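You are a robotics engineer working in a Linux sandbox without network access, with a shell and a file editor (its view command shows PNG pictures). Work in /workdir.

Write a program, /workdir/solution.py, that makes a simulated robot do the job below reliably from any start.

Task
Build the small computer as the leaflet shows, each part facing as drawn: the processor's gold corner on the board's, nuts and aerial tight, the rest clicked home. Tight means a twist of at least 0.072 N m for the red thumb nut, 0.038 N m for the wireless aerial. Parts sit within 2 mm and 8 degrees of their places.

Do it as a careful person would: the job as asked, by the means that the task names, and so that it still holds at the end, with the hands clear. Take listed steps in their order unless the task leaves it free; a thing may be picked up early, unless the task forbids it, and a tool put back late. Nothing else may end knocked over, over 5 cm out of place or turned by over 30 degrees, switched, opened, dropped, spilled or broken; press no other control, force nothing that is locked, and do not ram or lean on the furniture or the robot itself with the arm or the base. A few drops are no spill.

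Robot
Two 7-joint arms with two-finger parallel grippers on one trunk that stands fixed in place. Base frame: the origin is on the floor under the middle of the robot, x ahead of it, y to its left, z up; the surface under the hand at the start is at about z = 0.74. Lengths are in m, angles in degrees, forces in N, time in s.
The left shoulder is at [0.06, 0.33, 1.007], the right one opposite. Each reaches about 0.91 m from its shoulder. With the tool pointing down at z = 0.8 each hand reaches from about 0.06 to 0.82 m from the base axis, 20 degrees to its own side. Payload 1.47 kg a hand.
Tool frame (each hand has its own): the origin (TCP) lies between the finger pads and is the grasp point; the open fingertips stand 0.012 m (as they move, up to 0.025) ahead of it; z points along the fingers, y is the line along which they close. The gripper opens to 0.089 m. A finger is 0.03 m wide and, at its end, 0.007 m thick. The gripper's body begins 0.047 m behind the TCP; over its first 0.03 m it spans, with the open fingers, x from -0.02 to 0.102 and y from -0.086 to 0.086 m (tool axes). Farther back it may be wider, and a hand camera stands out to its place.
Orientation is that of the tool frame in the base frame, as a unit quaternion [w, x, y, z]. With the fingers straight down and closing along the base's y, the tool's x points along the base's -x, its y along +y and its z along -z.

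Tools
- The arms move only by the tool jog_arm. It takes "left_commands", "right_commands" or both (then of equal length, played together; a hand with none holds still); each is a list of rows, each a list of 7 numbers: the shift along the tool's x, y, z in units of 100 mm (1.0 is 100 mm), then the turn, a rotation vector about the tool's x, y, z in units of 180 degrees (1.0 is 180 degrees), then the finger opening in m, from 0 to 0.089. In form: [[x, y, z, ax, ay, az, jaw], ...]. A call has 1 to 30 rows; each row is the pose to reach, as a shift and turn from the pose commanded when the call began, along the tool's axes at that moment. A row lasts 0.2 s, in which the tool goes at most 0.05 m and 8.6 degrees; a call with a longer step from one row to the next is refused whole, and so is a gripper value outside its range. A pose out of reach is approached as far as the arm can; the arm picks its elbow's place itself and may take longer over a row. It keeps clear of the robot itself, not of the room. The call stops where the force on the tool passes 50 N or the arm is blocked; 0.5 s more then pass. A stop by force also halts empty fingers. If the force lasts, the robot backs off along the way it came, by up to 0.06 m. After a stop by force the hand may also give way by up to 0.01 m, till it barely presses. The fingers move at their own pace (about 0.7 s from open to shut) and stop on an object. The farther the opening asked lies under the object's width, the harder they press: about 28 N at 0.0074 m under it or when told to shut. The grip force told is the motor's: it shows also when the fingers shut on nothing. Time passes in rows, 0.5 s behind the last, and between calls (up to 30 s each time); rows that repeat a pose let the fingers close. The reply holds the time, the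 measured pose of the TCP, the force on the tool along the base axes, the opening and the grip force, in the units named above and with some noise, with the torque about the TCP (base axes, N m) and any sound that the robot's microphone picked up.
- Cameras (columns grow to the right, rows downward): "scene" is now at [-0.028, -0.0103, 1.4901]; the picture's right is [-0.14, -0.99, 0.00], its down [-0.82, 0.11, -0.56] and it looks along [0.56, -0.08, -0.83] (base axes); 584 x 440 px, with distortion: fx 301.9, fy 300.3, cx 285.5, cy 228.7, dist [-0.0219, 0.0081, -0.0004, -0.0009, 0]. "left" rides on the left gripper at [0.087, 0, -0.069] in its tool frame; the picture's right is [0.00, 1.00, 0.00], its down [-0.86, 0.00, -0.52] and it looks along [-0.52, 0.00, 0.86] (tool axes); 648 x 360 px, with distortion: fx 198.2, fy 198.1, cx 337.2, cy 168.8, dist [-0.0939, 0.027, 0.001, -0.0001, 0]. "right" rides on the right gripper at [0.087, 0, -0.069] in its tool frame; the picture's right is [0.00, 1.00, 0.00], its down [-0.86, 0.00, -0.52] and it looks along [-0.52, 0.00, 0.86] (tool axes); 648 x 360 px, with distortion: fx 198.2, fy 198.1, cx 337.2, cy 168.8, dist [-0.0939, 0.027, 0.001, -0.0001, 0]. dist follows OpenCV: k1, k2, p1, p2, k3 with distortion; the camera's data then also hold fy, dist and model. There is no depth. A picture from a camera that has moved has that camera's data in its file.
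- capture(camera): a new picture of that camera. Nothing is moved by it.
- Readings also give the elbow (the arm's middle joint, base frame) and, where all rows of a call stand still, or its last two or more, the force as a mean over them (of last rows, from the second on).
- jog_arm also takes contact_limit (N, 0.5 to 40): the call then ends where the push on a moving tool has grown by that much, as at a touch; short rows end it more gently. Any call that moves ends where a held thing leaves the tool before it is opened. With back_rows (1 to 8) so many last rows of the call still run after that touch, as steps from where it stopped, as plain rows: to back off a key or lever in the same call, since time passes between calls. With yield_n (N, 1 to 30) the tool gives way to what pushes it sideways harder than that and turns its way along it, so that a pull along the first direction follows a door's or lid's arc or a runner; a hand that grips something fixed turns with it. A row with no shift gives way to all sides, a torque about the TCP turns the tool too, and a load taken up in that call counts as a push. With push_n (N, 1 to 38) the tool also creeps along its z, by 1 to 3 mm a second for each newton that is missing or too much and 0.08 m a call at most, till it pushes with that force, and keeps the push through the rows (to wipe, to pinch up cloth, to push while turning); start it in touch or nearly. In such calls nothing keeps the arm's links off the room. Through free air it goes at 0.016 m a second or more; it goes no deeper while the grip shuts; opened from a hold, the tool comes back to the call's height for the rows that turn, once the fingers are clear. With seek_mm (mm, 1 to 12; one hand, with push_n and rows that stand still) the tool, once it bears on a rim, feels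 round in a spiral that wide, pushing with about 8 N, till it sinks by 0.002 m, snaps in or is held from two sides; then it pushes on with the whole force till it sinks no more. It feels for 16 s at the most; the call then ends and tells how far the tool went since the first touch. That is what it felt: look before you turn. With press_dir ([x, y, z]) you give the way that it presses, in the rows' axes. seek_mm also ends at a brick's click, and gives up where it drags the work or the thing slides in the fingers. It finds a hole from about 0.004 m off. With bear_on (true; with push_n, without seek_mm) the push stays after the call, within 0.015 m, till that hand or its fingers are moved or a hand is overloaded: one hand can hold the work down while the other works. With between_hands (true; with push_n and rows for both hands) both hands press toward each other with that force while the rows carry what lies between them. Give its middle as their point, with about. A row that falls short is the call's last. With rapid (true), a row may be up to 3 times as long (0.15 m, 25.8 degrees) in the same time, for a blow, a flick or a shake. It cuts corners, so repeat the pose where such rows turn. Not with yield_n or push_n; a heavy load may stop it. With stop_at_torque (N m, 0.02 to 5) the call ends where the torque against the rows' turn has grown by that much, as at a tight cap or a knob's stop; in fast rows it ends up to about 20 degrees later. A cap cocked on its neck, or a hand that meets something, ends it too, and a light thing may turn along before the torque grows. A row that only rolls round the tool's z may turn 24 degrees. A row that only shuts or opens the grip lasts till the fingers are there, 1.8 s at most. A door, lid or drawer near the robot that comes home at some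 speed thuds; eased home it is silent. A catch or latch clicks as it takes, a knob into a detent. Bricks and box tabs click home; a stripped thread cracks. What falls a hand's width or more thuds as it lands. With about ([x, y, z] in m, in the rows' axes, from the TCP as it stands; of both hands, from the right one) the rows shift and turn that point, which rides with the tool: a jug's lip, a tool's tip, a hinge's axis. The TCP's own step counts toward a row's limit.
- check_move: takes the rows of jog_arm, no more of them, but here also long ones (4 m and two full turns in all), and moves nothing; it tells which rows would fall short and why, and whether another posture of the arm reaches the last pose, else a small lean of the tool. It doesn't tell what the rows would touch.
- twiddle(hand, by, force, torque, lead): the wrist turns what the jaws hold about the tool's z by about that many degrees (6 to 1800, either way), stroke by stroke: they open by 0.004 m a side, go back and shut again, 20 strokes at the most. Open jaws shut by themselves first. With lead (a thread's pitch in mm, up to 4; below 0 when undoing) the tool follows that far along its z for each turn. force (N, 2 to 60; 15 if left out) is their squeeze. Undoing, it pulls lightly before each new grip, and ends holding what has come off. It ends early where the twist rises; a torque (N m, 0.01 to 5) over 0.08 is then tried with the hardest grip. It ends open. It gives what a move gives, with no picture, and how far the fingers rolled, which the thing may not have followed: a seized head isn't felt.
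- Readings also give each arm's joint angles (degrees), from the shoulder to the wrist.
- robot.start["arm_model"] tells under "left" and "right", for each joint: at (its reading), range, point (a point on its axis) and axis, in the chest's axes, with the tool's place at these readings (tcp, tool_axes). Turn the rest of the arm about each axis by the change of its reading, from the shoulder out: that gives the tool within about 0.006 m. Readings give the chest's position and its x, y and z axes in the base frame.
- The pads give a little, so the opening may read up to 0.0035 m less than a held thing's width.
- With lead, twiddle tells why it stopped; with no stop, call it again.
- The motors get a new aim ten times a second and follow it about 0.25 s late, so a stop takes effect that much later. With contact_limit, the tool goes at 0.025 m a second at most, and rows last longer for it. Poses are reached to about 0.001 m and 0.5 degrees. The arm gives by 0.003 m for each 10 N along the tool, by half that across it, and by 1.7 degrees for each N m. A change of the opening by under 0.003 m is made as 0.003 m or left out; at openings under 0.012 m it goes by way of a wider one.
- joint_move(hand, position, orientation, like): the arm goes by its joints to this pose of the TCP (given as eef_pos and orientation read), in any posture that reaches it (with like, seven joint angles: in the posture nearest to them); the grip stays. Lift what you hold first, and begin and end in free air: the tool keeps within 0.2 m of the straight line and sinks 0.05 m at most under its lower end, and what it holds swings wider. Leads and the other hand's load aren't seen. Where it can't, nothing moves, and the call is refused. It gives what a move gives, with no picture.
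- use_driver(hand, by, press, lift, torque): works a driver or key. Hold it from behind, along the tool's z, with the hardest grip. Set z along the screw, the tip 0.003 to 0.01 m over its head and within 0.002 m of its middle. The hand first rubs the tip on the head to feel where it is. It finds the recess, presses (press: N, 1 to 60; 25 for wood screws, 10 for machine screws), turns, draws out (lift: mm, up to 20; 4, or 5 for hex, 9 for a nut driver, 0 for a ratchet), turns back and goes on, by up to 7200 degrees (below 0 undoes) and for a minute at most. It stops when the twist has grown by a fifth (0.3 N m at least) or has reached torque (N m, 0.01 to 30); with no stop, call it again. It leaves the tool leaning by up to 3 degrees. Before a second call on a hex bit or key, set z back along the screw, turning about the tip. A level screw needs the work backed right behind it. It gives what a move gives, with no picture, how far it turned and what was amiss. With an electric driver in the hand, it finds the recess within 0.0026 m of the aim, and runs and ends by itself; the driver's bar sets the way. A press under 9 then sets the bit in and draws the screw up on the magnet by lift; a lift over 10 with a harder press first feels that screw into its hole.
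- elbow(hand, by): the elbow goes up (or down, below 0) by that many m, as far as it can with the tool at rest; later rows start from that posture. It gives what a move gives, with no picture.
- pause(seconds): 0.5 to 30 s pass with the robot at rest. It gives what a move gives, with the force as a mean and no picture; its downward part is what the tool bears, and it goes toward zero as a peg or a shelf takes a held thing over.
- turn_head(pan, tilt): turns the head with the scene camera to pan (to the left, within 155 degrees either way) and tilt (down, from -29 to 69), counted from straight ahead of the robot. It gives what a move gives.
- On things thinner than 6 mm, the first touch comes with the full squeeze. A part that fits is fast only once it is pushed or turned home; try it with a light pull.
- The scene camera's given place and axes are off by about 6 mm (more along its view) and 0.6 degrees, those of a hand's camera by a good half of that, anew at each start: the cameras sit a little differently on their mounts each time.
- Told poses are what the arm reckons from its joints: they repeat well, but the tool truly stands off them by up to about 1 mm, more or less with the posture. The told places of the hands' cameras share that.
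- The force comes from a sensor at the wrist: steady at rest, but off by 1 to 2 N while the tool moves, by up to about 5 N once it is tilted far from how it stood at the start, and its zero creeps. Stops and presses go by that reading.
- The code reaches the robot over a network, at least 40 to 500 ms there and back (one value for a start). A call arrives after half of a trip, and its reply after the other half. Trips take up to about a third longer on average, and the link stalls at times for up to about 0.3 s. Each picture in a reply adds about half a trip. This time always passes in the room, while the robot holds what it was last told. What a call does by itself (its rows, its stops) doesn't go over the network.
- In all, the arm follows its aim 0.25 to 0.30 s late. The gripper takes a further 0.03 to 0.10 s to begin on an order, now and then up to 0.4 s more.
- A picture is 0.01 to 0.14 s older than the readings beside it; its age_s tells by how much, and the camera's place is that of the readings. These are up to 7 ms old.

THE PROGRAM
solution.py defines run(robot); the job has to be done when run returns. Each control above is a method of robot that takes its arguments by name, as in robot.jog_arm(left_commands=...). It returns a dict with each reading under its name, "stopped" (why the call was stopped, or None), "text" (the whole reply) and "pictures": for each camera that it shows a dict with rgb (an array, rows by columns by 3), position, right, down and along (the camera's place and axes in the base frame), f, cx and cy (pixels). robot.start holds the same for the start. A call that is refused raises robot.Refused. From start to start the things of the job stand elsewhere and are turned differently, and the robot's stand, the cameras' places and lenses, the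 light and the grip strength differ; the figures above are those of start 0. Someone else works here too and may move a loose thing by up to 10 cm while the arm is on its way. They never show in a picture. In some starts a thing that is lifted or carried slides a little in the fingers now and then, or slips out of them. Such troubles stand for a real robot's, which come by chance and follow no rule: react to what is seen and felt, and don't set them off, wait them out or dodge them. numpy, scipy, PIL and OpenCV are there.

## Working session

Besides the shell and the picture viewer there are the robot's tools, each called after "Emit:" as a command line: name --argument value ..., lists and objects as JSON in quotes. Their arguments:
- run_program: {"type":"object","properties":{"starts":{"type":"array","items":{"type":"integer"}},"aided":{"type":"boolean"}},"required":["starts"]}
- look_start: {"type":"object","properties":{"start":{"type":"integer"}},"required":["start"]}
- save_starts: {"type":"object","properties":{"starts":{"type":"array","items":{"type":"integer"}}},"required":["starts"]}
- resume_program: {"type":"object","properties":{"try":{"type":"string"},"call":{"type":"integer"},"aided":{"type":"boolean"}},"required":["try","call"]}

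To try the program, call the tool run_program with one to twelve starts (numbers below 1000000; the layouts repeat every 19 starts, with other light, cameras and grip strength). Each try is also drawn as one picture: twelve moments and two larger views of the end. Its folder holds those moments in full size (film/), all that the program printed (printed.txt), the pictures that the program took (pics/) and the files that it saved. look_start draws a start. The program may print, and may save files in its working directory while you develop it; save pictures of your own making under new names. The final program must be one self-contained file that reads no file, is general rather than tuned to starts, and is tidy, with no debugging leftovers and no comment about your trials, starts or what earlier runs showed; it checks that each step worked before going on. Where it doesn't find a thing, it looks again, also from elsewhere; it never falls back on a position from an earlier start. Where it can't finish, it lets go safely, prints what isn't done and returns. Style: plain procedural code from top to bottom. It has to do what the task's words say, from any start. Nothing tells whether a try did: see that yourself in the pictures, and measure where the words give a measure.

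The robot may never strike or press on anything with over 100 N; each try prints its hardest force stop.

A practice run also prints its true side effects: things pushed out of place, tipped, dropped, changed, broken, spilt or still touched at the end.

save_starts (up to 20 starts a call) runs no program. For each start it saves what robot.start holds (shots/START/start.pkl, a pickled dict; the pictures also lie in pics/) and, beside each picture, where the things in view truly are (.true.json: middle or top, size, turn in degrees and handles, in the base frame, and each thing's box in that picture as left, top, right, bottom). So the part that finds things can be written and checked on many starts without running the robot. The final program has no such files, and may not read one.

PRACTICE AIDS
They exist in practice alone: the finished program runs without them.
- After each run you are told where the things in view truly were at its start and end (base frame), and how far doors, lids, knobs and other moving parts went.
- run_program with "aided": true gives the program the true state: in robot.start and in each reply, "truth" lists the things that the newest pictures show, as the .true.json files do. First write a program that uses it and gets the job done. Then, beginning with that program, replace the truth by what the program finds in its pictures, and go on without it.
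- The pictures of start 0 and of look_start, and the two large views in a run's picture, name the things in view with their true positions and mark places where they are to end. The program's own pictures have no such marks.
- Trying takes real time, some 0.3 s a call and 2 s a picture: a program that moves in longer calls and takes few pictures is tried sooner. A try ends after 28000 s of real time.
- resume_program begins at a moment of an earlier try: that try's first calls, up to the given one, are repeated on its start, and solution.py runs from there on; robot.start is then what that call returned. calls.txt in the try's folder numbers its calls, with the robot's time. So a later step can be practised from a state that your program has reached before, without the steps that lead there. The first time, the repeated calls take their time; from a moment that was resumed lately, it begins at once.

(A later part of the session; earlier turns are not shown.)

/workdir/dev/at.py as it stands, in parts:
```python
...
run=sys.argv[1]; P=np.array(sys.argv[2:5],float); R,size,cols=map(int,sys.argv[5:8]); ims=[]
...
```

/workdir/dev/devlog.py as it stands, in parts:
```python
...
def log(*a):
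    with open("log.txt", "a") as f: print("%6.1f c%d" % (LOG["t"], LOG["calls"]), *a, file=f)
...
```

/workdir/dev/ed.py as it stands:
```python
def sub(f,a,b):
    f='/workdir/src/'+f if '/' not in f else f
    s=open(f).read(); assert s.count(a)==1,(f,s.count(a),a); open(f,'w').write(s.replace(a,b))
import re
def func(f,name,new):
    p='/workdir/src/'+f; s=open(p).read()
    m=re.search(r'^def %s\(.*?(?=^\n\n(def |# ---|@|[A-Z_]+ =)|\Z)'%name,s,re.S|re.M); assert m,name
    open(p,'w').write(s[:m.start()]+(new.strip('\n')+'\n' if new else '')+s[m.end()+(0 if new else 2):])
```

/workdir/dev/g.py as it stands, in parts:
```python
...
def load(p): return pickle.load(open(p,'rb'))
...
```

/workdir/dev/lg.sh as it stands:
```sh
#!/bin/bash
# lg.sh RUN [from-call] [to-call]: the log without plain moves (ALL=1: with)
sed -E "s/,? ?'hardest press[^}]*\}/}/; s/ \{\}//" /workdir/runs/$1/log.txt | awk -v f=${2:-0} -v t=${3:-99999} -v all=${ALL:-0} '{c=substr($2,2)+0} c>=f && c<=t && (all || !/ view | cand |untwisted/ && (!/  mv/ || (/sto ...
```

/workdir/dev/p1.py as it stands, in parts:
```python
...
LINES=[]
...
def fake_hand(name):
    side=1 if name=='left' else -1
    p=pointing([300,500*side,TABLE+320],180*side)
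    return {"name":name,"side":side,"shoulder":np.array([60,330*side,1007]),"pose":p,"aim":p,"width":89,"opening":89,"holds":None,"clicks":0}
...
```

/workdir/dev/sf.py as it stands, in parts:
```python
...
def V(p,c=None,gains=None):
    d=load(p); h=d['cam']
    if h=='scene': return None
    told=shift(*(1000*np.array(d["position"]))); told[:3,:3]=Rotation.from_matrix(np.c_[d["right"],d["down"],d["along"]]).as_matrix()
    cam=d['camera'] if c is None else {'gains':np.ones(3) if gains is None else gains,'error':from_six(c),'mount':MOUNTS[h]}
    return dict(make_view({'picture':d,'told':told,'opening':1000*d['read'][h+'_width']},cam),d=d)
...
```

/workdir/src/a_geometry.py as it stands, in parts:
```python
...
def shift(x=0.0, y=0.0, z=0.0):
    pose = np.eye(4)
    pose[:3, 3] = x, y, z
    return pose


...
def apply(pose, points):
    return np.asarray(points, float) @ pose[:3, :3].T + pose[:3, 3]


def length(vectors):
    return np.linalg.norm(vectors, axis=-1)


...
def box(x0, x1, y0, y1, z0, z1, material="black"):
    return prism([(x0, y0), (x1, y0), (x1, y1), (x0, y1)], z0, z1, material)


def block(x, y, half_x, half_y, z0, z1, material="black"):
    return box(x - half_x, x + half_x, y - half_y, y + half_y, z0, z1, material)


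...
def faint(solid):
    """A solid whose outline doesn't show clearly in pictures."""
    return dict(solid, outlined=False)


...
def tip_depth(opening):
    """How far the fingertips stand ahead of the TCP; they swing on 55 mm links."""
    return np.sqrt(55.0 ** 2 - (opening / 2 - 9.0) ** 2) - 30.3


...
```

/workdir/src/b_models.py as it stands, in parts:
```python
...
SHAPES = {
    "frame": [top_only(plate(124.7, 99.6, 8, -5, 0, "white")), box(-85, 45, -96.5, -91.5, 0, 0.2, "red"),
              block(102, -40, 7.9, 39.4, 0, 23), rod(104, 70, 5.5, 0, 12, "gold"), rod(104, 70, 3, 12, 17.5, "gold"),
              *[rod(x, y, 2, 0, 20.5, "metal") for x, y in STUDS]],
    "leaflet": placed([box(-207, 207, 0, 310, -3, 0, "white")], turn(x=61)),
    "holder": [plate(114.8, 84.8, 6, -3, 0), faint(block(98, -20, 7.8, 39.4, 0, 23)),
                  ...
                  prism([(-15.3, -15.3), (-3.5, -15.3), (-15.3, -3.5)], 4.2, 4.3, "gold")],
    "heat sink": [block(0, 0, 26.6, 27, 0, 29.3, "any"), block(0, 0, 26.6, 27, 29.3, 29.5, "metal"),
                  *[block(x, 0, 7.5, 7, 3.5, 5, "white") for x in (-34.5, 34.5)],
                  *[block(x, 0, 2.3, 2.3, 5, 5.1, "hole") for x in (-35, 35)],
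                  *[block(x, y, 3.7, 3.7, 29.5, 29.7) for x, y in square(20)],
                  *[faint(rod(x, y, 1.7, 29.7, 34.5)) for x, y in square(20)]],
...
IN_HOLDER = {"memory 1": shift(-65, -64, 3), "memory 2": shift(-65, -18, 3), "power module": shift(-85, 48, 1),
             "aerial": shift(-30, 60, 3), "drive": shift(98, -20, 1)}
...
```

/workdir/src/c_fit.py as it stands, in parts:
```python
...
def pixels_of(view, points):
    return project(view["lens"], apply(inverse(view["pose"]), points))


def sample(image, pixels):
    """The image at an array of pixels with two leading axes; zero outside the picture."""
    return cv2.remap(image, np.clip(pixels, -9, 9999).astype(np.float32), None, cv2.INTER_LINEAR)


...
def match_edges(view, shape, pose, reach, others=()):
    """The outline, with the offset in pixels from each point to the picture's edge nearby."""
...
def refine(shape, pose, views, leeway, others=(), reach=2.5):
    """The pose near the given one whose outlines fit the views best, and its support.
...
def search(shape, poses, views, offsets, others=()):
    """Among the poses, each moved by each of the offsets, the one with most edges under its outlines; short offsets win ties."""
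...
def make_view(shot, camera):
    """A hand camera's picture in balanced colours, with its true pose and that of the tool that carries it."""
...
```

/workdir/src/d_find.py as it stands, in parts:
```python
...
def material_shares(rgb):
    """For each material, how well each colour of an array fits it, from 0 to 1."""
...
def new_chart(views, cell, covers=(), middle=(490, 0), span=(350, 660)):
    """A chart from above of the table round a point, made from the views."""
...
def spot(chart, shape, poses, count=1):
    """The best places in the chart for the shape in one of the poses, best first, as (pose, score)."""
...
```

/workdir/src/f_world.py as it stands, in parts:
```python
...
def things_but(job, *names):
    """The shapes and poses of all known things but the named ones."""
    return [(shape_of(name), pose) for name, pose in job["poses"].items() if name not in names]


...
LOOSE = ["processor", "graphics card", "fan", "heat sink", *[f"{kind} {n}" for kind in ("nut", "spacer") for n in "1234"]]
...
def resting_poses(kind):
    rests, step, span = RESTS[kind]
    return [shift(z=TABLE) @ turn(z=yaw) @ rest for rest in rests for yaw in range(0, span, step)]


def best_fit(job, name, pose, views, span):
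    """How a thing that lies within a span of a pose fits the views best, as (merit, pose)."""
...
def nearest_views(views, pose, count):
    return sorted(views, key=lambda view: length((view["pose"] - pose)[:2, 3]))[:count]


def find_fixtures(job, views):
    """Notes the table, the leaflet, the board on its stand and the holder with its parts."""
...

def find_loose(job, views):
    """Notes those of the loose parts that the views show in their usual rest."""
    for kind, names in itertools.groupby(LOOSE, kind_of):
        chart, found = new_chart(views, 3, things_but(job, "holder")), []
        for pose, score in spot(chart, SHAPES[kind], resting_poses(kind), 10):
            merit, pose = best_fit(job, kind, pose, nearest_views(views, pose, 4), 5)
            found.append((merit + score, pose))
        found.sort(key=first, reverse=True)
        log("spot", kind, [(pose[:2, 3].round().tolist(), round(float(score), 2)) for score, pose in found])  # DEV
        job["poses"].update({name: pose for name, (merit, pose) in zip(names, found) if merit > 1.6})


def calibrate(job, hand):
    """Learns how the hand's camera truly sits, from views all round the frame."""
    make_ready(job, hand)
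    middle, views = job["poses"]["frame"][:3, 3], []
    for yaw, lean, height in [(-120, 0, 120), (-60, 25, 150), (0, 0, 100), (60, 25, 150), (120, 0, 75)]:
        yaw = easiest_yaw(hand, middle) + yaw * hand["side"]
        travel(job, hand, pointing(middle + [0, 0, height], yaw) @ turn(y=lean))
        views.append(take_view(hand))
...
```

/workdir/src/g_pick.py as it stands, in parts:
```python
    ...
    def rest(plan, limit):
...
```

```bash
cd /workdir && dev/lg.sh 029_start18 398 529 | grep -v "lowered" | cut -c1-170
```

```text
c398 group frame [-0.0 0.4 -0.1 -0.2 0.2 0.1] e0.71
c398 MARK step 11 fan
c398 plan fan right cost 16.2 50 60.0 [-332.6 0. -0.] [-0. 0. 24.8] fitting
c405 fit fan [0. -0.9 0.3 0.0 -0.0 -0.0] e0.9 c0.75
c405 fan phase 18.5 270 4.409087361114409
c405 plan fan right cost 14.3 50 60.0 [-152.6 0.0 -0.0] [0. 0. 24.8] fitting
c410 elbow r [0.1 -0.1 0.3 0.1 -0.0 0.1] -105.0 -59.0 [-0.6, -49.9, -34.1, 177.8, -33.0, 51.6, -29.8] [-10.9, -46.3, -19.6, 178.8, -19.2, 47.5, -39.0] None
c412 fit fan [-0.1 0.3 -0.1 0. -0.0 -0.1] e0.9 c0.89
c412 fan phase 6.4 0 5.103810698228756
c414 closed fan 49.9 50 [0.3 -0.2 0.3 0.4 0.2 -0.3] [0.7 0.8 -0.8]
c421 group frame [-0.0 -0.0 -0.3 -0.1 0.1 -0.0] e0.78
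c424 fed [0.6 -0.2 -4.2 -0.0 0.1 -0.0] [-0.9 1.3 -3.9] [-0.1 -0.0 0.0]
c432 load fan [-0.2 -0.0 -0.1 0. 0.4 -0.0] e0.9 [-0.2 -0.0 -0.1 0. 0.4 -0.0] edges 0.90
c438 load fan [-0.2 0.0 5.4 -0.0 -0.0 -0.0] e0.8 [-0.2 0.0 5.5 0. -0.1 -0.0] edges 0.83
c441 inspected [-0.2 -0. 2.6 -0.0 0.2 -0.0] [0. -0.0 -5.5 0.0 0.4 0.0]
c444 group frame [0.2 0.0 -0.2 -0.2 0.1 -0.0] e0.80
c447 fed [-0.0 0.0 -4.5 -0.0 0.2 0.0] [-0.7 1.8 -4.6] [-0. -0.1 -0.0]
c450 fed [0.3 -0.1 -4.5 -0.0 0.1 -0.0] [-3.3 1.7 -4.3] [0.0 -0.1 -0.0]
c453 fed [-0.0 -0.2 -4.4 0.1 0.0 0.0] [-0.0 1.8 -4.4] [0.0 -0.0 -0.0]
c456 fed [0.1 0.6 -4.7 0.1 0.0 0.0] [-0.8 -1.3 -3.7] [0.0 -0.0 -0.0]
c459 fed [0.3 -0.7 -7.7 -0.1 -0. 0.1] [0.3 2.4 -3.2] [-0.0 -0.0 0.0]
c462 fed [3.6 -0.2 -8.3 -0. -0.1 0.1] [-0.8 2.2 -4.0] [-0.0 -0.0 0.0]
c465 fed [-3.3 -0.1 -8.2 -0. -0.1 0.1] [-0.0 1.2 -2.6] [-0.0 -0.0 0.0]
c468 fed [1.3 0.9 -8.4 -0. -0.1 0.1] [-0.6 1.9 -4.3] [0.0 -0.0 0.0]
c471 fed [1.4 -1.8 -8.2 -0.0 0.3 0.0] [-0.1 0.2 -3.9] [0.0 -0.0 -0.0]
c474 fed [-1.5 1.8 -7.8 -0.0 0.1 0.1] [-0.9 1.8 -4.6] [-0.0 -0.0 0.0]
c477 fed [-1.6 -1.4 -8.1 -0.0 0.1 0.1] [-0.5 1.8 -4.3] [-0.0 -0.0 0.0]
c478 put down fan cost 2.4 [300. 179.8 768.0] [-90. -0. 0.]
c482 elbow r [-0.3 0.7 0.6 -0. -0.1 -0.] -63.0 -39.0 [34.3, 27.7, 35.3, 102.5, -18.9, 55.5, -12.5] [45.0, 25.2, 22.6, 102.7, -11.6, 54.3, -17.4] None
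c483 mv r [300. 179.8 780.] err [-0.2 -0.2 0.0 0.1 0. -0.3] F [-0.7 1.2 -0.1] w 37.6 {contact_limit: 8} {stopped: in row 8 (right hand): the held thing left the tool}
c484 LOST fan
c493 elbow l [0.0 0.1 -0.6 0.0 -0.1 0.0] -111.0 -66.0 [-9.2, -32.4, 46.1, 162.9, 32.8, 45.3, 110.9] [5.7, -27.2, 29.7, 163.9, 20.0, 41.5, 120.3] None
c505 sighted fan 25 3.6 [299.6 179.9 747.3] tilt 1
c505 plan fan left cost 3.8 50 60.0 [180.0 -0. 0.] [0. -0. 24.8] fitting
c510 fit fan [-0.1 -0.0 -0.2 0. -0.0 0.0] e0.9 c0.82
c510 fan phase 3.6 0 2.301624830346505
c512 closed fan 49.9 50 [-0.1 0.1 -0.3 -0.1 0.1 0.1] [-0.0 -1.9 -0.4]
c518 group frame [0.1 0.6 -0.0 -0.2 0.1 0.0] e0.80
c520 fed [0.1 0.0 -1.1 0.1 0.0 0.2] [-2.0 0.1 -0.6] [0. 0.3 0.]
c523 mv l [394.7 12.3 824.6] err [-0.0 0.5 -3.9 0.2 0.4 0.2] F [-10.1 10.4 -38.4] w 49.9 {push_n: 38} {heard: snap}
c523 home True True [0.5 0.3 2.2 0.2 0.4 0.3] [-10.1 10.4 -38.4]
c529 group frame [-0.2 0.0 0.0 -0.3 0.1 -0.0] e0.84
c529 MARK step 12 memory
c529 plan memory 1 right cost 6.5 3.8 13.8 [-90.0 0.0 -0.] [-0. 0. 39.7] fitting
```

```bash
cd /workdir && dev/lg.sh 029_start32 354 565 | grep -v "lowered\|elbow" | cut -c1-170; dev/lg.sh 029_start32 646 720 | grep -v "lowered\|elbow" | cut -c1-170; dev/lg.sh 029_start32 816 942 | grep -v "lowered\|elbow" | cut -c1-170
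```

```text
c354 group frame [-0.3 -0.0 -0.0 -0.1 0.0 0.] e0.75
c354 seated processor [0.2 -0.1 0.4 -0.1 -0.7 -0.2] e0.6 c0.66
c354 MARK step 10 heat sink
c354 plan heat sink right cost 3.2 54 64.0 [-131.3 0. 0.] [-0. -0. 36.6] fitting
c367 fit heat sink [-0.9 0.7 0.3 -0.0 0.0 0.1] e0.7 c0.69
c369 closed heat sink 54.0 54 [-0.5 -0.3 0.1 0.1 0.0 -0.0] [0.6 -0.6 -0.7]
c372 mv r [422.4 -117.6 866.9] err [-45.3 -12.7 0.0 0.2 -0.2 10.1] F [0.7 0.1 -0.2] w 42.2 {stopped: in row 6 (right hand): the held thing left the tool}
c373 LOST heat sink
c386 sighted heat sink 25 2.0 [343.0 -152.8 764.3] tilt 163
c386 sighted heat sink 50 2.0 [343.0 -152.8 764.3] tilt 163
c386 sighted heat sink 100 2.0 [343.0 -152.8 764.2] tilt 163
c398 sighted heat sink 25 2.1 [342.9 -152.7 763.9] tilt 163
c398 sighted heat sink 50 2.1 [342.9 -152.7 763.9] tilt 163
c398 sighted heat sink 100 2.1 [342.9 -152.7 763.9] tilt 163
c410 sighted heat sink 130 2.1 [342.7 -153.0 763.9] tilt 164
c410 sighted heat sink 250 -0.1 [472.5 -289.4 741.4] tilt 33
c410 sighted heat sink 250 -0.1 [471.0 -282.8 741.6] tilt 25
c424 sighted heat sink 25 2.0 [342.9 -152.6 764.2] tilt 162
c424 sighted heat sink 50 2.0 [342.9 -152.6 764.2] tilt 162
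c424 sighted heat sink 100 2.0 [342.9 -152.6 764.2] tilt 162
c465 sighted heat sink 650 1.4 [340.7 -154.1 769.3] tilt 131
c465 sighted heat sink 650 0.4 [472.0 -298.3 751.9] tilt 13
c465 sighted heat sink 650 1.6 [342.7 -153.7 764.1] tilt 166
c478 sighted heat sink 25 2.0 [343. -152.7 764.4] tilt 162
c478 sighted heat sink 50 2.0 [343. -152.7 764.4] tilt 162
c478 sighted heat sink 100 2.0 [343.0 -152.7 764.4] tilt 162
c492 sighted heat sink 25 2.0 [342.9 -152.7 764.2] tilt 163
c492 sighted heat sink 50 2.0 [342.8 -152.7 764.2] tilt 163
c492 sighted heat sink 100 2.0 [342.8 -152.7 764.2] tilt 163
c492 plan heat sink right cost 18.6 54 64.0 [-47.3 5.5 -6.0] [3.8 0. 0.8] handover
c496 fit heat sink [-1.3 1.2 -0.1 0. 0. 0.0] e0.7 c0.76
c498 closed heat sink 54.0 54 [0.0 -0.4 1.0 0.1 0.0 0.1] [0.2 1.7 0.2]
c505 load heat sink [-1.4 0.0 1.6 -0.0 2.0 0.] e0.5 [0.1 0.0 -2.5 0. 14.8 0.0] edges 0.48
c510 meeting [0.2 -0.3 -1.5 -0.2 0.0 -0.2] 0.5696011203708088
c512 closed heat sink 54.0 54 [0.3 -0.1 0.2 0.0 -0.0 0.2] [-0.3 0.4 0.2]
c521 put down heat sink cost 1.5 [389.6 240. 776.9] [180. 0. 0.]
c524 mv l [389.7 240. 761.9] err [0.5 0.5 -13.7 -0. -0.1 -0.2] F [-0.7 -0. -0.9] w 54.0 {contact_limit: 2.5} {stopped: in row 10 (left hand): contact}
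c540 sighted heat sink 25 2.3 [392.3 238.9 757.4] tilt 2
c540 plan heat sink left cost 2.1 54 64.0 [180.8 -0. 0.] [0. 0. 36.6] fitting
c545 fit heat sink [-1.1 -0.4 0.2 0.0 0.0 -0.3] e0.6 c0.72
c547 closed heat sink 54.0 54 [0.2 -0.1 -0.0 0.2 -0.0 0.2] [-0.8 -0.2 -0.7]
c553 group frame [0.4 0.1 -0.0 -0.1 0.2 -0.0] e0.76
c556 fed [-0.7 0.1 -1.5 0.1 -0.1 -0.1] [-0.8 0.4 -1.] [-0.0 0.0 0.0]
c559 mv l [477.9 27.6 807.1] err [1.7 -1.2 1.5 0.1 0.5 0.1] F [-11.3 6.1 -34.9] w 54.0 {push_n: 38} {heard: snap}
c559 home True True [1.5 -0.1 7.4 0.2 0.4 0.1] [-11.3 6.1 -34.9]
c565 group frame [0.0 -0.2 -0.0 -0.0 0.2 0.0] e0.76
c565 MARK step 11 fan
c565 plan fan right cost 5.9 50 60.0 [-130.4 0. -0.] [0. -0. 24.8] fitting
c646 group frame [-0.1 -0.4 -0.0 -0.0 0.1 -0.0] e0.81
c646 MARK step 14 graphics card
c646 plan graphics card right cost 31.5 43 53.0 [-195. 0. 0.] [20.8 44.9 -5.0] rough
c652 fit graphics card [0.2 1.8 1.3 -0.7 2.8 -0.5] e0.6 c0.83
c654 closed graphics card 0.0 43 [-0.3 0.1 -0.2 -0.1 -0.3 0.0] [0.4 -1.3 -0.5]
c655 MISSED graphics card [-0.3 0.1 -0.2 -0.1 -0.3 0.0]
c670 sighted graphics card 25 2.7 [583.6 -304.1 750.6] tilt 91
c670 plan graphics card right cost 32.8 63 73.0 [-210. 0. 0.] [24.1 31.2 10.8] rough
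c675 fit graphics card [-0.3 1.2 -0.0 -0. -0.0 0.2] e0.6 c0.84
c677 closed graphics card 42.2 63 [-0.2 0.3 0.0 0.2 -0.0 0.1] [11.8 -11.5 -0.2]
c678 mv r [627.2 -298.9 807.9] err [4.4 -5.2 26.5 0.8 0.8 -0.6] F [6.4 -6.8 0.9] w 30.8 {contact_limit: 4} {stopped: in row 2 (right hand): contact}
c678 CAUGHT graphics card
c697 sighted graphics card 25 2.8 [592.5 -309.7 750.5] tilt 91
c697 plan graphics card right cost 35.5 65.7 75.7 [-216.2 8.5 8.6] [23.4 -3. 32.8] handover
c703 fit graphics card [0.3 -0.0 0.2 0.0 0.0 0.3] e0.5 c0.69
c705 closed graphics card 66.1 65.7 [0.2 0.6 -0.2 0.0 0.3 0.1] [0.0 -1.1 0.5]
c713 load graphics card [-0.1 -0.0 -0.4 -0.0 -1.7 0.2] e0.7 [-0.1 -0.0 -0.4 -0.0 -1.7 0.2] edges 0.72
c717 meeting [-0.8 1.3 1.1 -0.0 -0.1 -0.1] 0.6873252589093573
c719 closed graphics card 12.9 12.8 [-0.2 0.4 0.5 -0.0 -0.3 0.0] [-0.0 0.4 -0.6]
c816 group frame [0.1 -0.4 0.4 -0.1 -0.0 0.0] e0.80
c816 seated aerial [0.2 -0.1 -0.2 -1.1 -0.7 -0.] e0.9 c0.90
c816 MARK step 17 drive
c816 plan drive right cost 6.2 7 17.0 [-180.0 -0.1 -0.0] [0. 0. 90.4] fitting
c823 group holder [0.0 0.4 0.2 -0.1 -0.3 0.3] e0.85
c825 closed drive 7.2 7 [-1.0 0.4 0.5 0.1 -0.1 -0.1] [0.6 -1.3 -0.0]
c834 load drive [-2.7 -0.0 -0.1 0.0 1.2 0.0] e0.4 [-3.0 -0.0 2.8 0.0 1.7 0.0] edges 0.51
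c840 load drive [-0.5 0.1 1.2 -0.0 0.8 0.0] e0.5 [-0.5 0.1 9.7 -0.0 1.1 0.0] edges 0.53
c843 inspected [-1.6 0.0 0.5 -0. 1.0 0.0] [-2.2 -0.1 -1.4 0.1 0.3 -0.]
c847 group frame [-0.1 0.9 -0.2 -0.1 -0.0 -0.1] e0.73
c848 mv r [610.5 37. 869.4] err [-0.6 1.1 -5.6 0.0 0.0 -0.1] F [0.8 0.9 0.1] w 6.8 {contact_limit: 4} {stopped: in row 4 (right hand): contact}
c849 fed [-0.7 1.2 -28.5 0.0 -0.0 -0.1] [0.3 0.5 -3.6] [0.1 -0.1 0.0]
c857 load drive [-0.5 -0.1 -0.6 0.0 0.5 0.0] e0.4 [-0.5 -0.0 2.4 0.0 0.5 0.0] edges 0.51
c863 load drive [1. 0.0 -0.6 -0.0 0.0 0.0] e0.5 [1.2 0.1 9.9 -0.0 -0.0 0.0] edges 0.53
c866 inspected [0.2 -0. -0.6 -0. 0.2 0.0] [-1.5 -0.2 -0.0 0.1 0.4 0.0]
c870 group frame [0.1 -0.3 -0.2 -0.2 0.0 0.0] e0.72
c871 mv r [610.8 37. 868.7] err [0.2 -0.0 -6.4 -0.2 0.1 0.2] F [0.9 0.5 0.2] w 6.8 {contact_limit: 4} {stopped: in row 4 (right hand): contact}
c872 fed [0.0 0.3 -29.2 0.0 -0.1 0.2] [0.9 0.4 -3.6] [0.1 -0.1 -0.]
c873 put down drive cost 3.3 [602.0 -419.8 831.6] [-180. 0. 0.]
c878 mv r [602. -419.9 843.6] err [0.7 0.1 -15.8 -0. 0.1 -0.2] F [-0.2 -1.1 -0.1] w 6.8 {contact_limit: 8} {stopped: in row 5 (right hand): contact}
c879 mv r [602. -419.9 817.6] err [0.8 0.0 -41.8 -0. 0.1 -0.2] F [-0.2 -1.1 -0.] w 6.8 {contact_limit: 2.5} {stopped: in row 3 (right hand): contact}
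c896 sighted drive 25 3.0 [601.9 -420.4 789.3] tilt 0
c896 plan drive right cost 5.4 7 17.0 [-179.9 -0. 0.] [0. 0. 90.4] fitting
c902 fit drive [0.3 0.2 0.0 -0.0 0. -0.0] e0.9 c0.98
c904 closed drive 6.8 7 [0.4 0.8 -0.1 -0.0 -0. 0.1] [-0.2 -1.1 0.2]
c914 load drive [-1.7 -0.0 -0.8 -0.0 0.1 0.0] e0.9 [-1.8 -0.1 -0.8 -0.0 0.2 0.0] edges 0.93
c920 load drive [0.1 0.1 -0.6 -0.0 -0.3 0.0] e0.9 [0.1 0.1 -0.6 -0.0 -0.3 0.0] edges 0.94
c923 inspected [-0.8 0.0 -0.7 -0.0 -0.0 0.0] [-1.9 -0.2 -0.1 0.0 0.4 0.]
c927 group frame [0.0 -0.0 -0.1 -0.3 -0.0 -0.0] e0.72
c929 fed [0.1 0.2 -1.8 0.1 0.1 -0.1] [1.1 0.8 -0.2] [0.1 -0.1 -0.0]
c931 mv r [612.9 35.5 842.6] err [-0.3 -0.6 -2.5 0.0 -0.0 0.0] F [-2.0 -10.5 -23.7] w 6.8 {push_n: 24} {heard: snap}
c931 home True True [-0.1 0.6 -0.5 0.0 0.0 -0.] [-2.0 -10.5 -23.7]
c937 group frame [0.1 -0.2 -0.2 -0.2 -0.0 0.0] e0.71
```

```bash
cd /workdir/dev && cat at.py; grep " view " ../runs/029_start32/log.txt | awk '{c=substr($2,2)+0} (c>=373 && c<=386) || (c>=496 && c<=545) {printf "%s:%s ", $2,$4}'; python3 at.py 029_start32 343 -153 764 50 330 4 63 64 65 66; cp ../pics/a.png /tmp/a1.png
```

```text
import sys
from sf import *
# at.py RUN x y z radius size cols n...: crops round a point
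run=sys.argv[1]; P=np.array(sys.argv[2:5],float); R,size,cols=map(int,sys.argv[5:8]); ims=[]
for n in sys.argv[8:]:
    v=V(glob.glob(f'/workdir/runs/{run}/snap_{int(n):03d}*')[0]); c=pixels_of(v,P); r=R*v['lens'][0]/apply(inverse(v['pose']),P)[2]; s=size/2/r
    im=(255*np.clip(v['image']/255,0,1)**0.8).astype(np.uint8)
    im=cv2.warpAffine(im,np.array([[-s,0,size/2+s*c[0]],[0,-s,size/2+s*c[1]]]),(size,size),flags=cv2.INTER_CUBIC); cv2.putText(im,n,(4,16),0,0.6,(255,255,0),1); ims.append(im)
save('a',grid(ims,cols))
c376:58 c379:59 c383:60 c386:61 c496:90 c505:91 c510:92 c530:93 c534:94 c537:95 c540:96 c545:97 
```

```bash
cd /workdir/dev && python3 at.py 029_start32 343 -153 764 50 330 4 58 59 60 90; cp ../pics/a.png /tmp/a1.png;  python3 at.py 029_start32 392 239 757 50 330 4 93 94 95 97; cp ../pics/a.png /tmp/a2.png; grep "sighted heat" ../runs/026_start9/log.txt | head -3; python3 - <<'E'
from sf import *
import subprocess
l=[x for x in open('/workdir/runs/026_start9/log.txt') if 'sighted heat' in x][0]
p=re.search(r'\[(.*)\]',l).group(1).split()
subprocess.run(['python3','at.py','026_start9',*p,'50','330','4','109','110','111','112'])
ims=[cv2.imread(f) for f in ('/tmp/a1.png','/tmp/a2.png','/workdir/pics/a.png')]
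cv2.imwrite('/workdir/pics/a.png',np.vstack(ims))
E
```

```text
1311.0 c501 sighted heat sink 25 1.13 [ 328.04 -191.95  762.26] tilt 21
1311.0 c501 sighted heat sink 50 1.05 [ 326.02 -186.07  754.42] tilt 6
1311.0 c501 sighted heat sink 100 1.15 [ 325.41 -197.95  763.91] tilt 15
```

View /workdir/pics/a.png

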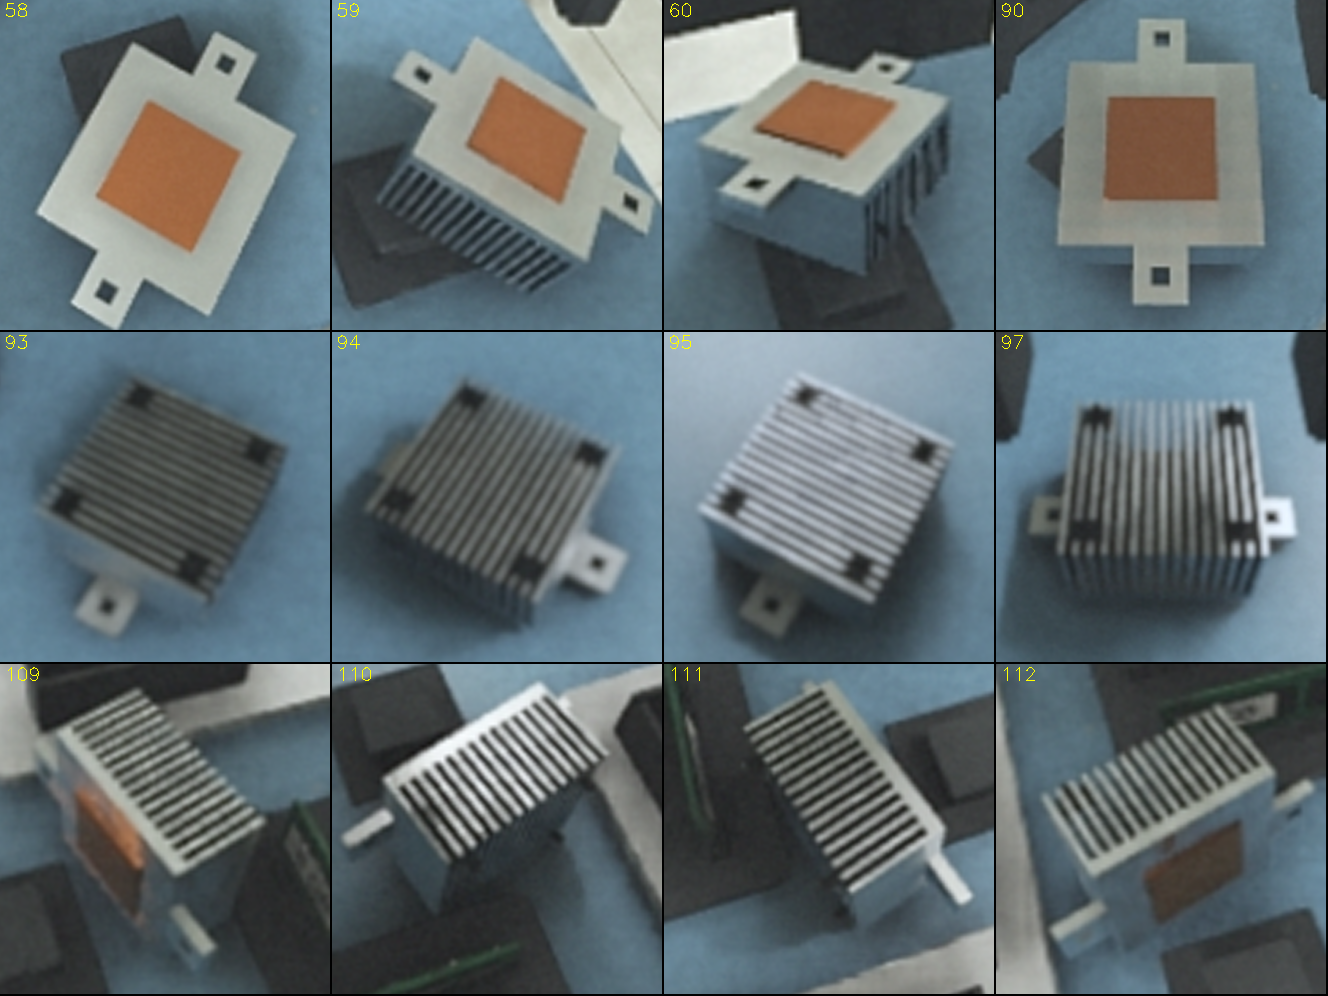

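```bash
cd /workdir/dev && cat p4.py sg.py; python3 - <<'E'
from sf import *
import sf
sf.log=lambda *a:0
vs=[V(glob.glob(f'/workdir/runs/029_start32/snap_{n:03d}*')[0]) for n in (58,59,60,61,90)]
pose=vs[-1]['d']['poses']['heat sink']
def model(b=2,e=5,p=14.5,hx=26.6,hy=27,ex=42,ey=7):
    return [block(0,0,hx,hy,b+.2,29.3,"any"),block(0,0,hx,hy,29.3,29.5,"metal"),block(0,0,hx,hy,b,b+.2,"white"),block(0,0,p,p,0,b,"red"),
      *[box(min(s*27,s*ex),max(s*27,s*ex),-ey,ey,b,e,"white") for s in (-1,1)],*[block(x,0,2.3,2.3,b-.1,e+.1,"hole") for x in (-35,35)]]
P=dict(b=2,e=5,p=14.5,hx=26.6,hy=27,ex=42,ey=7)
pose,e=refine(model(),pose,vs,[3,3,3,5,5,5],reach=4); print(e)
def sc(P):
    m=model(**P); q,e=refine(m,pose,vs,[3,3,3,5,5,5],reach=1.5); L=[match_edges(v,m,q,1.5) for v in vs]
    w=np.concatenate([l['weight']*l['trust'] for l in L]); o=np.concatenate([l['offset'] for l in L]); return (w/(1+(o/.4)**2)).sum()/sum(l['weight'].sum() for l in L)
for k in P:
    c=[(sc(dict(P,**{k:P[k]+d})),P[k]+d) for d in (-1,-.5,0,.4,.8)]; print(k,np.array(c)[:,0].round(3)*100); P[k]=max(c)[1]
print(P)
for v in vs:
    rgb=sample(v['image'],pixels_of(v,apply(pose,[[0,0,0],[20,20,2]]))[None])[0]; l=rgb.mean(-1)
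    print(np.log(l+10),(rgb[:,0]-rgb[:,1])/(l+25),(rgb[:,2]-rgb[:,1])/(l+25),{k:s.round(1) for k,s in material_shares(rgb).items() if s.max()>.1})
E
```

```text
# p4.py RUN NAME first_snap: hunt in 4 snaps and show grip costs
from p1 import *
def case(R,name,n,count=4):
    cache='/tmp/case_%s_%s_%d.pkl'%(R,name,n)
    if not os.path.exists(cache):
        job=job_of(R); vs=[V(glob.glob('/workdir/runs/%s/snap_%03d*'%(R,k))[0]) for k in range(n,n+count)]
        job['poses']=dict(vs[0]['d']['poses']); job['rides on']=vs[0]['d']['rides']; job['poses'].pop(name,None)
        m,p=sightings(job,name,vs,vs[0]['tool'][:3,3],(25,50,100))[0]; job['poses'][name]=settled(name,p); job['merit']=m
        pickle.dump(job,open(cache,'wb'))
    return pickle.load(open(cache,'rb'))
if __name__=='__main__':
    name=sys.argv[2]; job=case(sys.argv[1],name,int(sys.argv[3])); pose=job['poses'][name]; kind=kind_of(name)
    print(job['merit'],pose[:3].round(2).tolist(),bottom_of(shape_of(name),pose))
    grips=list(pinching_grips(kind,pose,things_round(job,name,pose,20))); print(len(list(pinch_lines(kind,pose))),len(grips))
    rows=[]
    for g in grips+fitting_grips(kind)+list(rough_grips(kind,pose,things_round(job,name,pose,25))):
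        tool=pose@g['tool']; c,room=crowding(tool,g['width'],things_round(job,name,pose,220))
        worst=min((clearance(open_hand(g['width'],room),tool,[(shape_of(n),p)]),n) for n,p in job['poses'].items() if n!=name)
        rc=[reach_cost(h,tool) for h in job['hands']]
        rows.append((c+g['shaky']+min(rc),'w%.0f crowd %.1f shaky %.1f reach %.1f %.1f down %.0f'%(g['width'],c,g['shaky'],*rc,setting_down(name,g)[0]),'%.1f %s'%worst,g['tool'][:3,3],round(180-tilt(tool)),g['use']))
    for r in sorted(rows,key=first)[:6]: print(*r[1:])
    sf.log=print; t=time.time(); plan_pick(job,name,next(s for k,s,_ in STEPS if k==kind)); print(time.time()-t)
import re,glob,pickle,sys,numpy as np
from tr import N
def cases(runs):
    out=[]
    for r in runs:
      for run in sorted(glob.glob(f'/workdir/runs/{r}*')):
        views=[]; last=None
        for l in open(run+'/log.txt'):
            m=re.search(r' view (\d+)',l)
            if m: views.append(int(m[1]))
            m=re.search(r' c(\d+) sighted (.*) (25|50|100) (-?[\d.]+) \[(.*)\] tilt (\d+)',l)
            if m:
                c=dict(run=run,call=m[1],name=m[2],merit=float(m[4]),pos=np.array(m[5].split(),float),tilt=int(m[6]),views=views[-4:])
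                if last and last['call']==c['call']:
                    if c['merit']>last['merit']: last.update(c)
                else: out.append(c); last=c
    for c in out:
        ds=[pickle.load(open(glob.glob(c['run']+'/snap_%03d_*'%n)[0],'rb')) for n in c['views']]
        k=c['name'].rstrip(' 1234'); known=[p[:3,3] for n,p in ds[0]['poses'].items() if n.rstrip(' 1234')==k]
        ts=[t for d in ds for t in d['truth'] or [] if N[k] in t['name'] and not any(np.linalg.norm(1000*np.array(t['centre'])[:2]-p[:2])<6 for p in known)]
        c['place']=ds[0]['pose'][:3,3]
        c['true']=min(ts,key=lambda t:np.linalg.norm(1000*np.array(t['centre'])-c['place']),default=None)
        c['err']=np.linalg.norm(1000*np.array(c['true']['centre'])-c['pos']) if c['true'] else 999
        c['off']=np.linalg.norm(1000*np.array(c['true']['centre'][:2])-c['place'][:2]) if c['true'] else 999
    return out
if __name__=='__main__':
    C=cases(sys.argv[1:]); pickle.dump(C,open('/workdir/dev/cases.pkl','wb'))
    for k in N:
        cs=[c for c in C if c['name'].rstrip(' 1234')==k]
        print(k,'| right:',' '.join('%.1f'%c['merit'] for c in cs if c['err']<5),'| missed though near:',' '.join('%s@%s:%.1f(%.0f)'%(c['run'].split('_start')[1],c['views'][0],c['merit'],c['err']) for c in cs if c['err']>=5 and c['off']<90),'| absent:',' '.join('%.1f'%c['merit'] for c in cs if c['err']>=5 and c['off']>=90))
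0.7947406323292407
b [57.3 58.  58.7 57.6 56.2]
e [58.8 58.8 58.7 58.7 58.7]
p [52.5 54.2 58.8 63.5 59.1]
hx [52.3 55.2 63.5 73.7 71.3]
hy [51.7 58.5 73.7 66.9 57. ]
ex [71.8 72.5 73.7 72.8 71.8]
ey [68.7 69.9 73.7 71.2 69. ]
{'b': 2, 'e': 4, 'p': 14.9, 'hx': 27.0, 'hy': 27, 'ex': 42, 'ey': 7}
[4.65 5.12] [ 0.52 -0.05] [-0.3  -0.06] {'white': array([0., 1.], dtype=float32), 'red': array([0.7, 0. ], dtype=float32), 'gold': array([1., 0.], dtype=float32)}
[4.63 5.13] [ 0.51 -0.04] [-0.29 -0.06] {'white': array([0., 1.], dtype=float32), 'red': array([0.8, 0. ], dtype=float32), 'gold': array([1., 0.], dtype=float32)}
[4.62 5.16] [ 0.49 -0.05] [-0.29 -0.07] {'white': array([0., 1.], dtype=float32), 'red': array([0.5, 0. ], dtype=float32), 'gold': array([1., 0.], dtype=float32)}
[5.4  5.73] [ 0.27 -0.05] [-0.44  0.04] {'white': array([0., 1.], dtype=float32), 'red': array([0. , 0.1], dtype=float32), 'gold': array([1., 0.], dtype=float32)}
[4.37 4.87] [ 0.43 -0.05] [-0.23 -0.06] {'white': array([0., 1.], dtype=float32), 'metal': array([0. , 0.6], dtype=float32), 'red': array([1. , 0.1], dtype=float32), 'gold': array([1., 0.], dtype=float32)}
```

```bash
cd /workdir/dev && python3 - <<'E'
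from ed import *
sub('b_models.py','''    "heat sink": [block(0, 0, 26.6, 27, 0, 29.3, "any"), block(0, 0, 26.6, 27, 29.3, 29.5, "metal"),
                  *[block(x, 0, 7.5, 7, 3.5, 5, "white") for x in (-34.5, 34.5)],
                  *[block(x, 0, 2.3, 2.3, 5, 5.1, "hole") for x in (-35, 35)],
''','''    "heat sink": [block(0, 0, 26.8, 27, 2.2, 29.3, "any"), block(0, 0, 26.8, 27, 29.3, 29.5, "metal"),
                  *[faint(block(0, y, 26.5, 0.1, 2.5, 29, "metal")) for y in (-27, 27)],
                  block(0, 0, 27, 27, 2, 2.2, "white"), block(0, 0, 15, 15, 0, 2, "gold"),
                  *[block(x, 0, 7.5, 7, 2, 5, "white") for x in (-34.5, 34.5)],
                  *[block(x, 0, 2.3, 2.3, 1.9, 5.1, "hole") for x in (-35, 35)],
''')
func('f_world.py','find_loose','''
def find_loose(job, views):
    """Notes those of the loose parts that the views show in their usual rest."""
    for kind, names in itertools.groupby(LOOSE, kind_of):
        chart, found = new_chart(views, 3, things_but(job, "holder")), [(0, shift())]
        for pose, score in spot(chart, SHAPES[kind], resting_poses(kind), 10):
            merit, pose = best_fit(job, kind, pose, nearest_views(views, pose, 4), 5)
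            found.append((merit + score, pose))
        for name in [*names, "next " + kind]:  # DEV
        #FINAL for name in names:
            merit, pose = max(found, key=first)
            found = [other for other in found if length((other[1] - pose)[:2, 3]) > 12 or other[0] == 0]
            log("spot", name, pose[:2, 3], "%.2f" % merit)  # DEV
            if name.startswith("next"): break  # DEV
            if merit > 1.5:
                job["poses"][name] = pose
    if "processor" in job["poses"]:
        job["poses"]["pedestal"] = job["poses"]["processor"]
''')
sub('a_geometry.py','''np.sqrt(55.0 ** 2 - (opening / 2 - 9.0) ** 2) - 30.3''','''np.sqrt(55.0 ** 2 - min(opening / 2 - 9.0, 45) ** 2) - 30.3''')
E
cat > lf.py <<'E'
from p1 import *
def go(R):
    fs=sorted(glob.glob('/workdir/runs/%s/snap_*'%R)); cam={}
    for f in fs[:30][::-1]:
        d=load(f); cam.setdefault(d['cam'],d['camera'])
        if len(cam)==2: break
    vs=[V(f) for f in fs[:8]]; vs=[make_view(v,cam[v['d']['cam']]) for v in vs]
    job={"hands":[fake_hand('left'),fake_hand('right')],"poses":{"frame":load(fs[19])['poses']['frame']},"rides on":dict.fromkeys(IN_HOLDER,"holder"),"last seen":{},"failed":[],"chance":np.random.default_rng(0)}
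    t=time.time(); find_fixtures(job,vs); LINES.clear(); find_loose(job,vs)
    print(R,len(job['poses']),*[('/' if 'next' in l[1] else ' '+l[1][:2])+l[3] for l in LINES if l[0]=='spot' and l[1][-1] not in '123'],sep='',flush=True); LINES.clear()
    pickle.dump(job,open('/tmp/job_%s.pkl'%R,'wb'))
for R in sys.argv[1:]: go(R)
E
export OMP_NUM_THREADS=1; (python3 lf.py 029_start{17,18,21,23,27,32} 021_start{0,1,5,6} 024_start{1,4,5,7} 025_start{3,13} > /tmp/a.txt &  python3 lf.py 021_start7 022_start{9,10,11,12,14} 026_start{2,3,6,8,9,10} 025_start{15,16} 023_start1 > /tmp/b.txt; wait); cat /tmp/a.txt /tmp/b.txt
```

```text
029_start1723 pr2.01/1.10 gr2.11/1.45 fa2.51/0.90 he2.24/1.35 nu2.57/0.00 sp2.34/2.01
029_start1823 pr2.05/0.95 gr2.46/1.54 fa2.64/0.81 he2.10/1.45 nu2.60/0.76 sp2.56/2.06
029_start2123 pr2.11/1.20 gr2.34/1.49 fa2.58/1.22 he2.20/1.38 nu2.73/0.00 sp2.55/1.98
029_start2323 pr1.87/1.39 gr1.93/1.43 fa2.21/0.86 he2.07/1.47 nu2.42/0.00 sp2.60/1.97
029_start2723 pr1.94/1.01 gr2.33/1.61 fa2.60/1.31 he2.01/1.42 nu2.43/0.70 sp2.66/2.17
029_start3223 pr1.94/1.54 gr2.28/1.58 fa2.42/1.11 he2.22/1.26 nu2.52/0.66 sp2.30/2.04
021_start023 pr2.00/1.03 gr2.30/1.18 fa2.38/1.24 he1.86/1.34 nu2.63/0.56 sp2.56/1.86
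021_start123 pr1.76/1.02 gr1.84/1.44 fa2.44/0.78 he2.11/1.37 nu1.97/0.00 sp2.37/2.02
021_start523 pr1.80/1.10 gr2.23/1.60 fa2.15/0.88 he2.06/1.24 nu2.58/0.92 sp1.94/1.87
021_start623 pr1.73/1.01 gr1.97/1.37 fa1.94/0.95 he2.01/1.47 nu2.40/0.00 sp2.17/1.79
024_start123 pr1.69/1.03 gr1.88/1.27 fa2.51/1.23 he2.16/1.33 nu1.92/0.00 sp2.31/1.95
024_start423 pr2.00/1.03 gr2.15/1.49 fa2.59/0.91 he2.09/1.32 nu2.33/0.00 sp2.03/1.87
024_start523 pr1.79/1.43 gr2.22/1.66 fa2.17/0.86 he2.08/1.27 nu2.61/0.56 sp2.01/1.94
024_start723 pr2.01/1.00 gr2.37/1.25 fa2.49/0.84 he1.88/1.29 nu2.36/1.00 sp2.21/1.93
025_start323 pr2.08/1.17 gr2.17/1.48 fa2.30/1.05 he2.11/1.30 nu2.41/0.97 sp2.48/1.82
025_start1323 pr2.10/1.07 gr2.22/1.12 fa2.60/0.98 he1.98/1.41 nu2.74/0.76 sp2.48/1.96
021_start723 pr1.97/0.95 gr2.35/1.28 fa2.54/0.86 he1.88/1.30 nu2.36/0.55 sp2.19/1.82
022_start923 pr1.97/1.20 gr2.29/1.57 fa2.20/0.87 he1.91/1.38 nu2.26/0.96 sp2.27/1.66
022_start1023 pr2.01/1.20 gr2.20/1.44 fa2.33/0.79 he1.91/1.28 nu2.40/0.00 sp2.28/1.37
022_start1123 pr2.04/1.12 gr2.32/1.17 fa2.51/0.94 he1.90/1.52 nu2.54/0.89 sp2.34/2.02
022_start1223 pr2.16/1.08 gr2.21/1.41 fa2.55/1.25 he2.34/1.64 nu2.55/0.45 sp2.61/2.04
022_start1423 pr1.88/1.08 gr2.23/1.65 fa2.26/0.77 he1.87/1.31 nu2.27/0.00 sp2.13/2.06
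026_start223 pr2.10/1.20 gr2.38/1.47 fa2.54/1.15 he2.04/1.29 nu2.50/0.00 sp2.41/1.91
026_start323 pr2.14/0.94 gr2.13/1.54 fa2.28/1.20 he2.14/1.36 nu2.47/0.91 sp2.43/1.64
026_start623 pr1.79/1.08 gr1.91/1.35 fa1.88/0.92 he1.98/1.45 nu2.49/0.00 sp2.17/2.02
026_start823 pr2.06/1.01 gr2.37/1.60 fa2.51/0.82 he2.29/1.42 nu2.65/0.75 sp2.56/2.29
026_start923 pr1.89/1.23 gr2.29/1.59 fa2.22/0.86 he1.95/1.37 nu2.24/0.98 sp2.24/1.88
026_start1023 pr2.02/1.11 gr2.16/1.42 fa2.34/0.86 he1.88/1.28 nu2.48/0.00 sp2.17/1.33
025_start1523 pr2.19/1.43 gr2.32/1.58 fa2.55/0.86 he2.29/1.45 nu2.62/0.80 sp2.57/1.93
025_start1623 pr2.03/1.08 gr2.33/1.52 fa2.43/1.23 he2.15/1.40 nu2.56/0.92 sp2.23/1.87Traceback (most recent call last):
  File "/workdir/dev/lf.py", line 12, in <module>
    for R in sys.argv[1:]: go(R)
                           ~~^^^
  File "/workdir/dev/lf.py", line 8, in go
    job={"hands":[fake_hand('left'),fake_hand('right')],"poses":{"frame":load(fs[19])['poses']['frame']},"rides on":dict.fromkeys(IN_HOLDER,"holder"),"last seen":{},"failed":[],"chance":np.random.default_rng(0)}
                                                                              ~~^^^^
IndexError: list index out of range
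```

```bash
cd /workdir/dev && export OMP_NUM_THREADS=1; sed -i "s/    print(R,len(job\['poses'\]),\*/    print([l[2] for l in LINES if l[0]=='spot' and 'spacer' in l[1]]) if 'v' in os.environ else 0\n&/" lf.py && v=1 python3 lf.py 022_start14 026_start8 021_start5; python3 sg.py 024 025 026 | cut -c1-400
```

```text
[array([597.11,  67.88]), array([337.55, 225.49]), array([340.49, 147.77]), array([247.43,  52.54]), array([ 342.1 , -187.34])]
022_start1423 pr1.88/1.08 gr2.23/1.65 fa2.26/0.77 he1.87/1.31 nu2.27/0.00 sp2.13/2.06
[array([241.25, 169.92]), array([514.45, 200.38]), array([255.18,  57.71]), array([222.43, 218.12]), array([290.46, -37.01])]
026_start823 pr2.06/1.01 gr2.37/1.60 fa2.51/0.82 he2.29/1.42 nu2.65/0.75 sp2.56/2.29
[array([285.31, 263.77]), array([332.  , 250.98]), array([333.94, 304.38]), array([544.01,  52.06]), array([574.43, 264.12])]
021_start523 pr1.80/1.10 gr2.23/1.60 fa2.15/0.88 he2.06/1.24 nu2.58/0.92 sp1.94/1.87
frame | right:  | missed though near:  | absent: 
board | right: 3.6 3.7 3.4 3.1 3.2 | missed though near:  | absent: 
processor | right: 3.1 2.4 2.4 2.4 3.5 1.9 1.9 1.9 1.9 1.7 2.0 1.9 1.6 2.0 2.0 2.0 2.0 1.9 2.0 1.9 2.0 1.9 1.9 1.6 2.0 1.9 1.9 2.0 3.5 3.8 3.8 3.1 3.2 3.2 3.6 3.8 3.8 | missed though near:  | absent: 1.0 1.0 1.0 1.0 1.1 1.0 1.1 1.0 1.0
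spacer | right: 3.6 3.9 3.8 3.8 3.8 3.5 3.4 3.5 3.7 3.8 3.8 3.7 2.8 3.1 3.9 3.5 3.7 3.5 3.6 4.0 3.9 4.0 4.0 3.9 4.0 3.6 3.3 4.0 3.4 3.6 3.9 2.6 1.6 1.8 3.5 3.7 3.6 3.2 | missed though near: 6@28:2.0(8) 6@36:1.6(25) | absent: 3.5 0.7 1.7 1.9
nut | right: 3.3 3.1 3.2 3.2 3.3 3.2 3.4 3.1 3.3 3.2 3.1 3.3 3.2 3.3 3.2 3.3 3.0 3.0 2.8 2.9 3.0 3.0 | missed though near:  | absent: 2.7 2.6
memory | right: 1.4 3.7 3.7 3.7 3.6 3.6 3.6 3.6 3.6 3.6 3.6 3.6 3.2 3.2 3.1 1.7 1.7 1.7 3.4 3.3 2.2 1.6 1.6 3.2 3.2 2.0 2.1 2.0 1.4 1.3 1.4 | missed though near:  | absent: 0.5
heat sink | right: 2.4 2.4 2.1 2.1 2.1 2.1 2.1 2.1 2.5 2.7 2.7 2.7 2.6 2.6 2.7 2.6 1.2 1.3 1.2 1.2 1.2 1.2 1.2 1.2 1.2 1.1 1.1 1.2 1.2 1.3 1.2 1.2 1.2 1.1 1.1 1.1 1.1 1.2 1.1 | missed though near: 9@109:1.1(7) 9@121:1.2(7) 9@137:1.2(12) 9@142:1.2(9) 9@150:1.2(11) 9@154:1.2(11) 9@183:1.2(5) 9@199:1.2(6) 9@228:1.2(6) 9@279:1.2(7) 9@287:1.2(6) 9@316:1.1(6) 9@329:1.1(9) 9@337:1.1(12) 9@345:1.1(11) 9@3
fan | right: 3.7 2.7 2.7 1.5 1.6 1.4 3.8 2.2 3.8 2.6 2.8 2.4 2.4 2.4 2.4 2.4 2.4 2.4 3.5 3.0 3.4 2.5 2.5 2.5 2.6 2.6 2.5 | missed though near:  | absent: 
power module | right: 2.5 1.9 1.8 1.9 1.8 1.9 1.8 1.9 1.9 1.8 1.8 1.7 1.8 1.8 1.8 1.8 3.5 3.8 3.8 1.8 | missed though near: 9@496:2.1(142) | absent: 1.0 0.9 0.9 1.8 0.9 1.6 1.7 1.7 1.6 1.4 1.4 1.4 1.4 1.4 1.4 1.4 1.4 1.5 1.4 1.5 1.4 1.4 1.4 1.4 1.4 1.4 1.3 1.5 1.4 1.4 1.4 1.4 1.4 1.4
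graphics card | right: 2.6 3.4 3.3 3.2 3.2 | missed though near:  | absent: 3.3 3.3 3.1
drive | right: 3.1 | missed though near:  | absent: 2.8 2.7 2.9 2.9 2.0 2.0 2.1 2.1 2.0 3.3 3.5 3.5 3.5 3.5 3.5 3.5 3.5 3.5 2.8 3.0 4.1 2.2 2.3 1.8 2.0 1.9 1.9 1.9 2.5 2.7 0.4
aerial | right: 3.8 3.7 | missed though near: 9@660:3.1(10) | absent: 2.2 2.1 1.2 1.6 1.2 2.2 1.2 1.3 1.3 1.3 2.8 2.5 2.1 1.7 1.4 1.5 1.3 1.6 1.3 1.6 2.6 3.0
```

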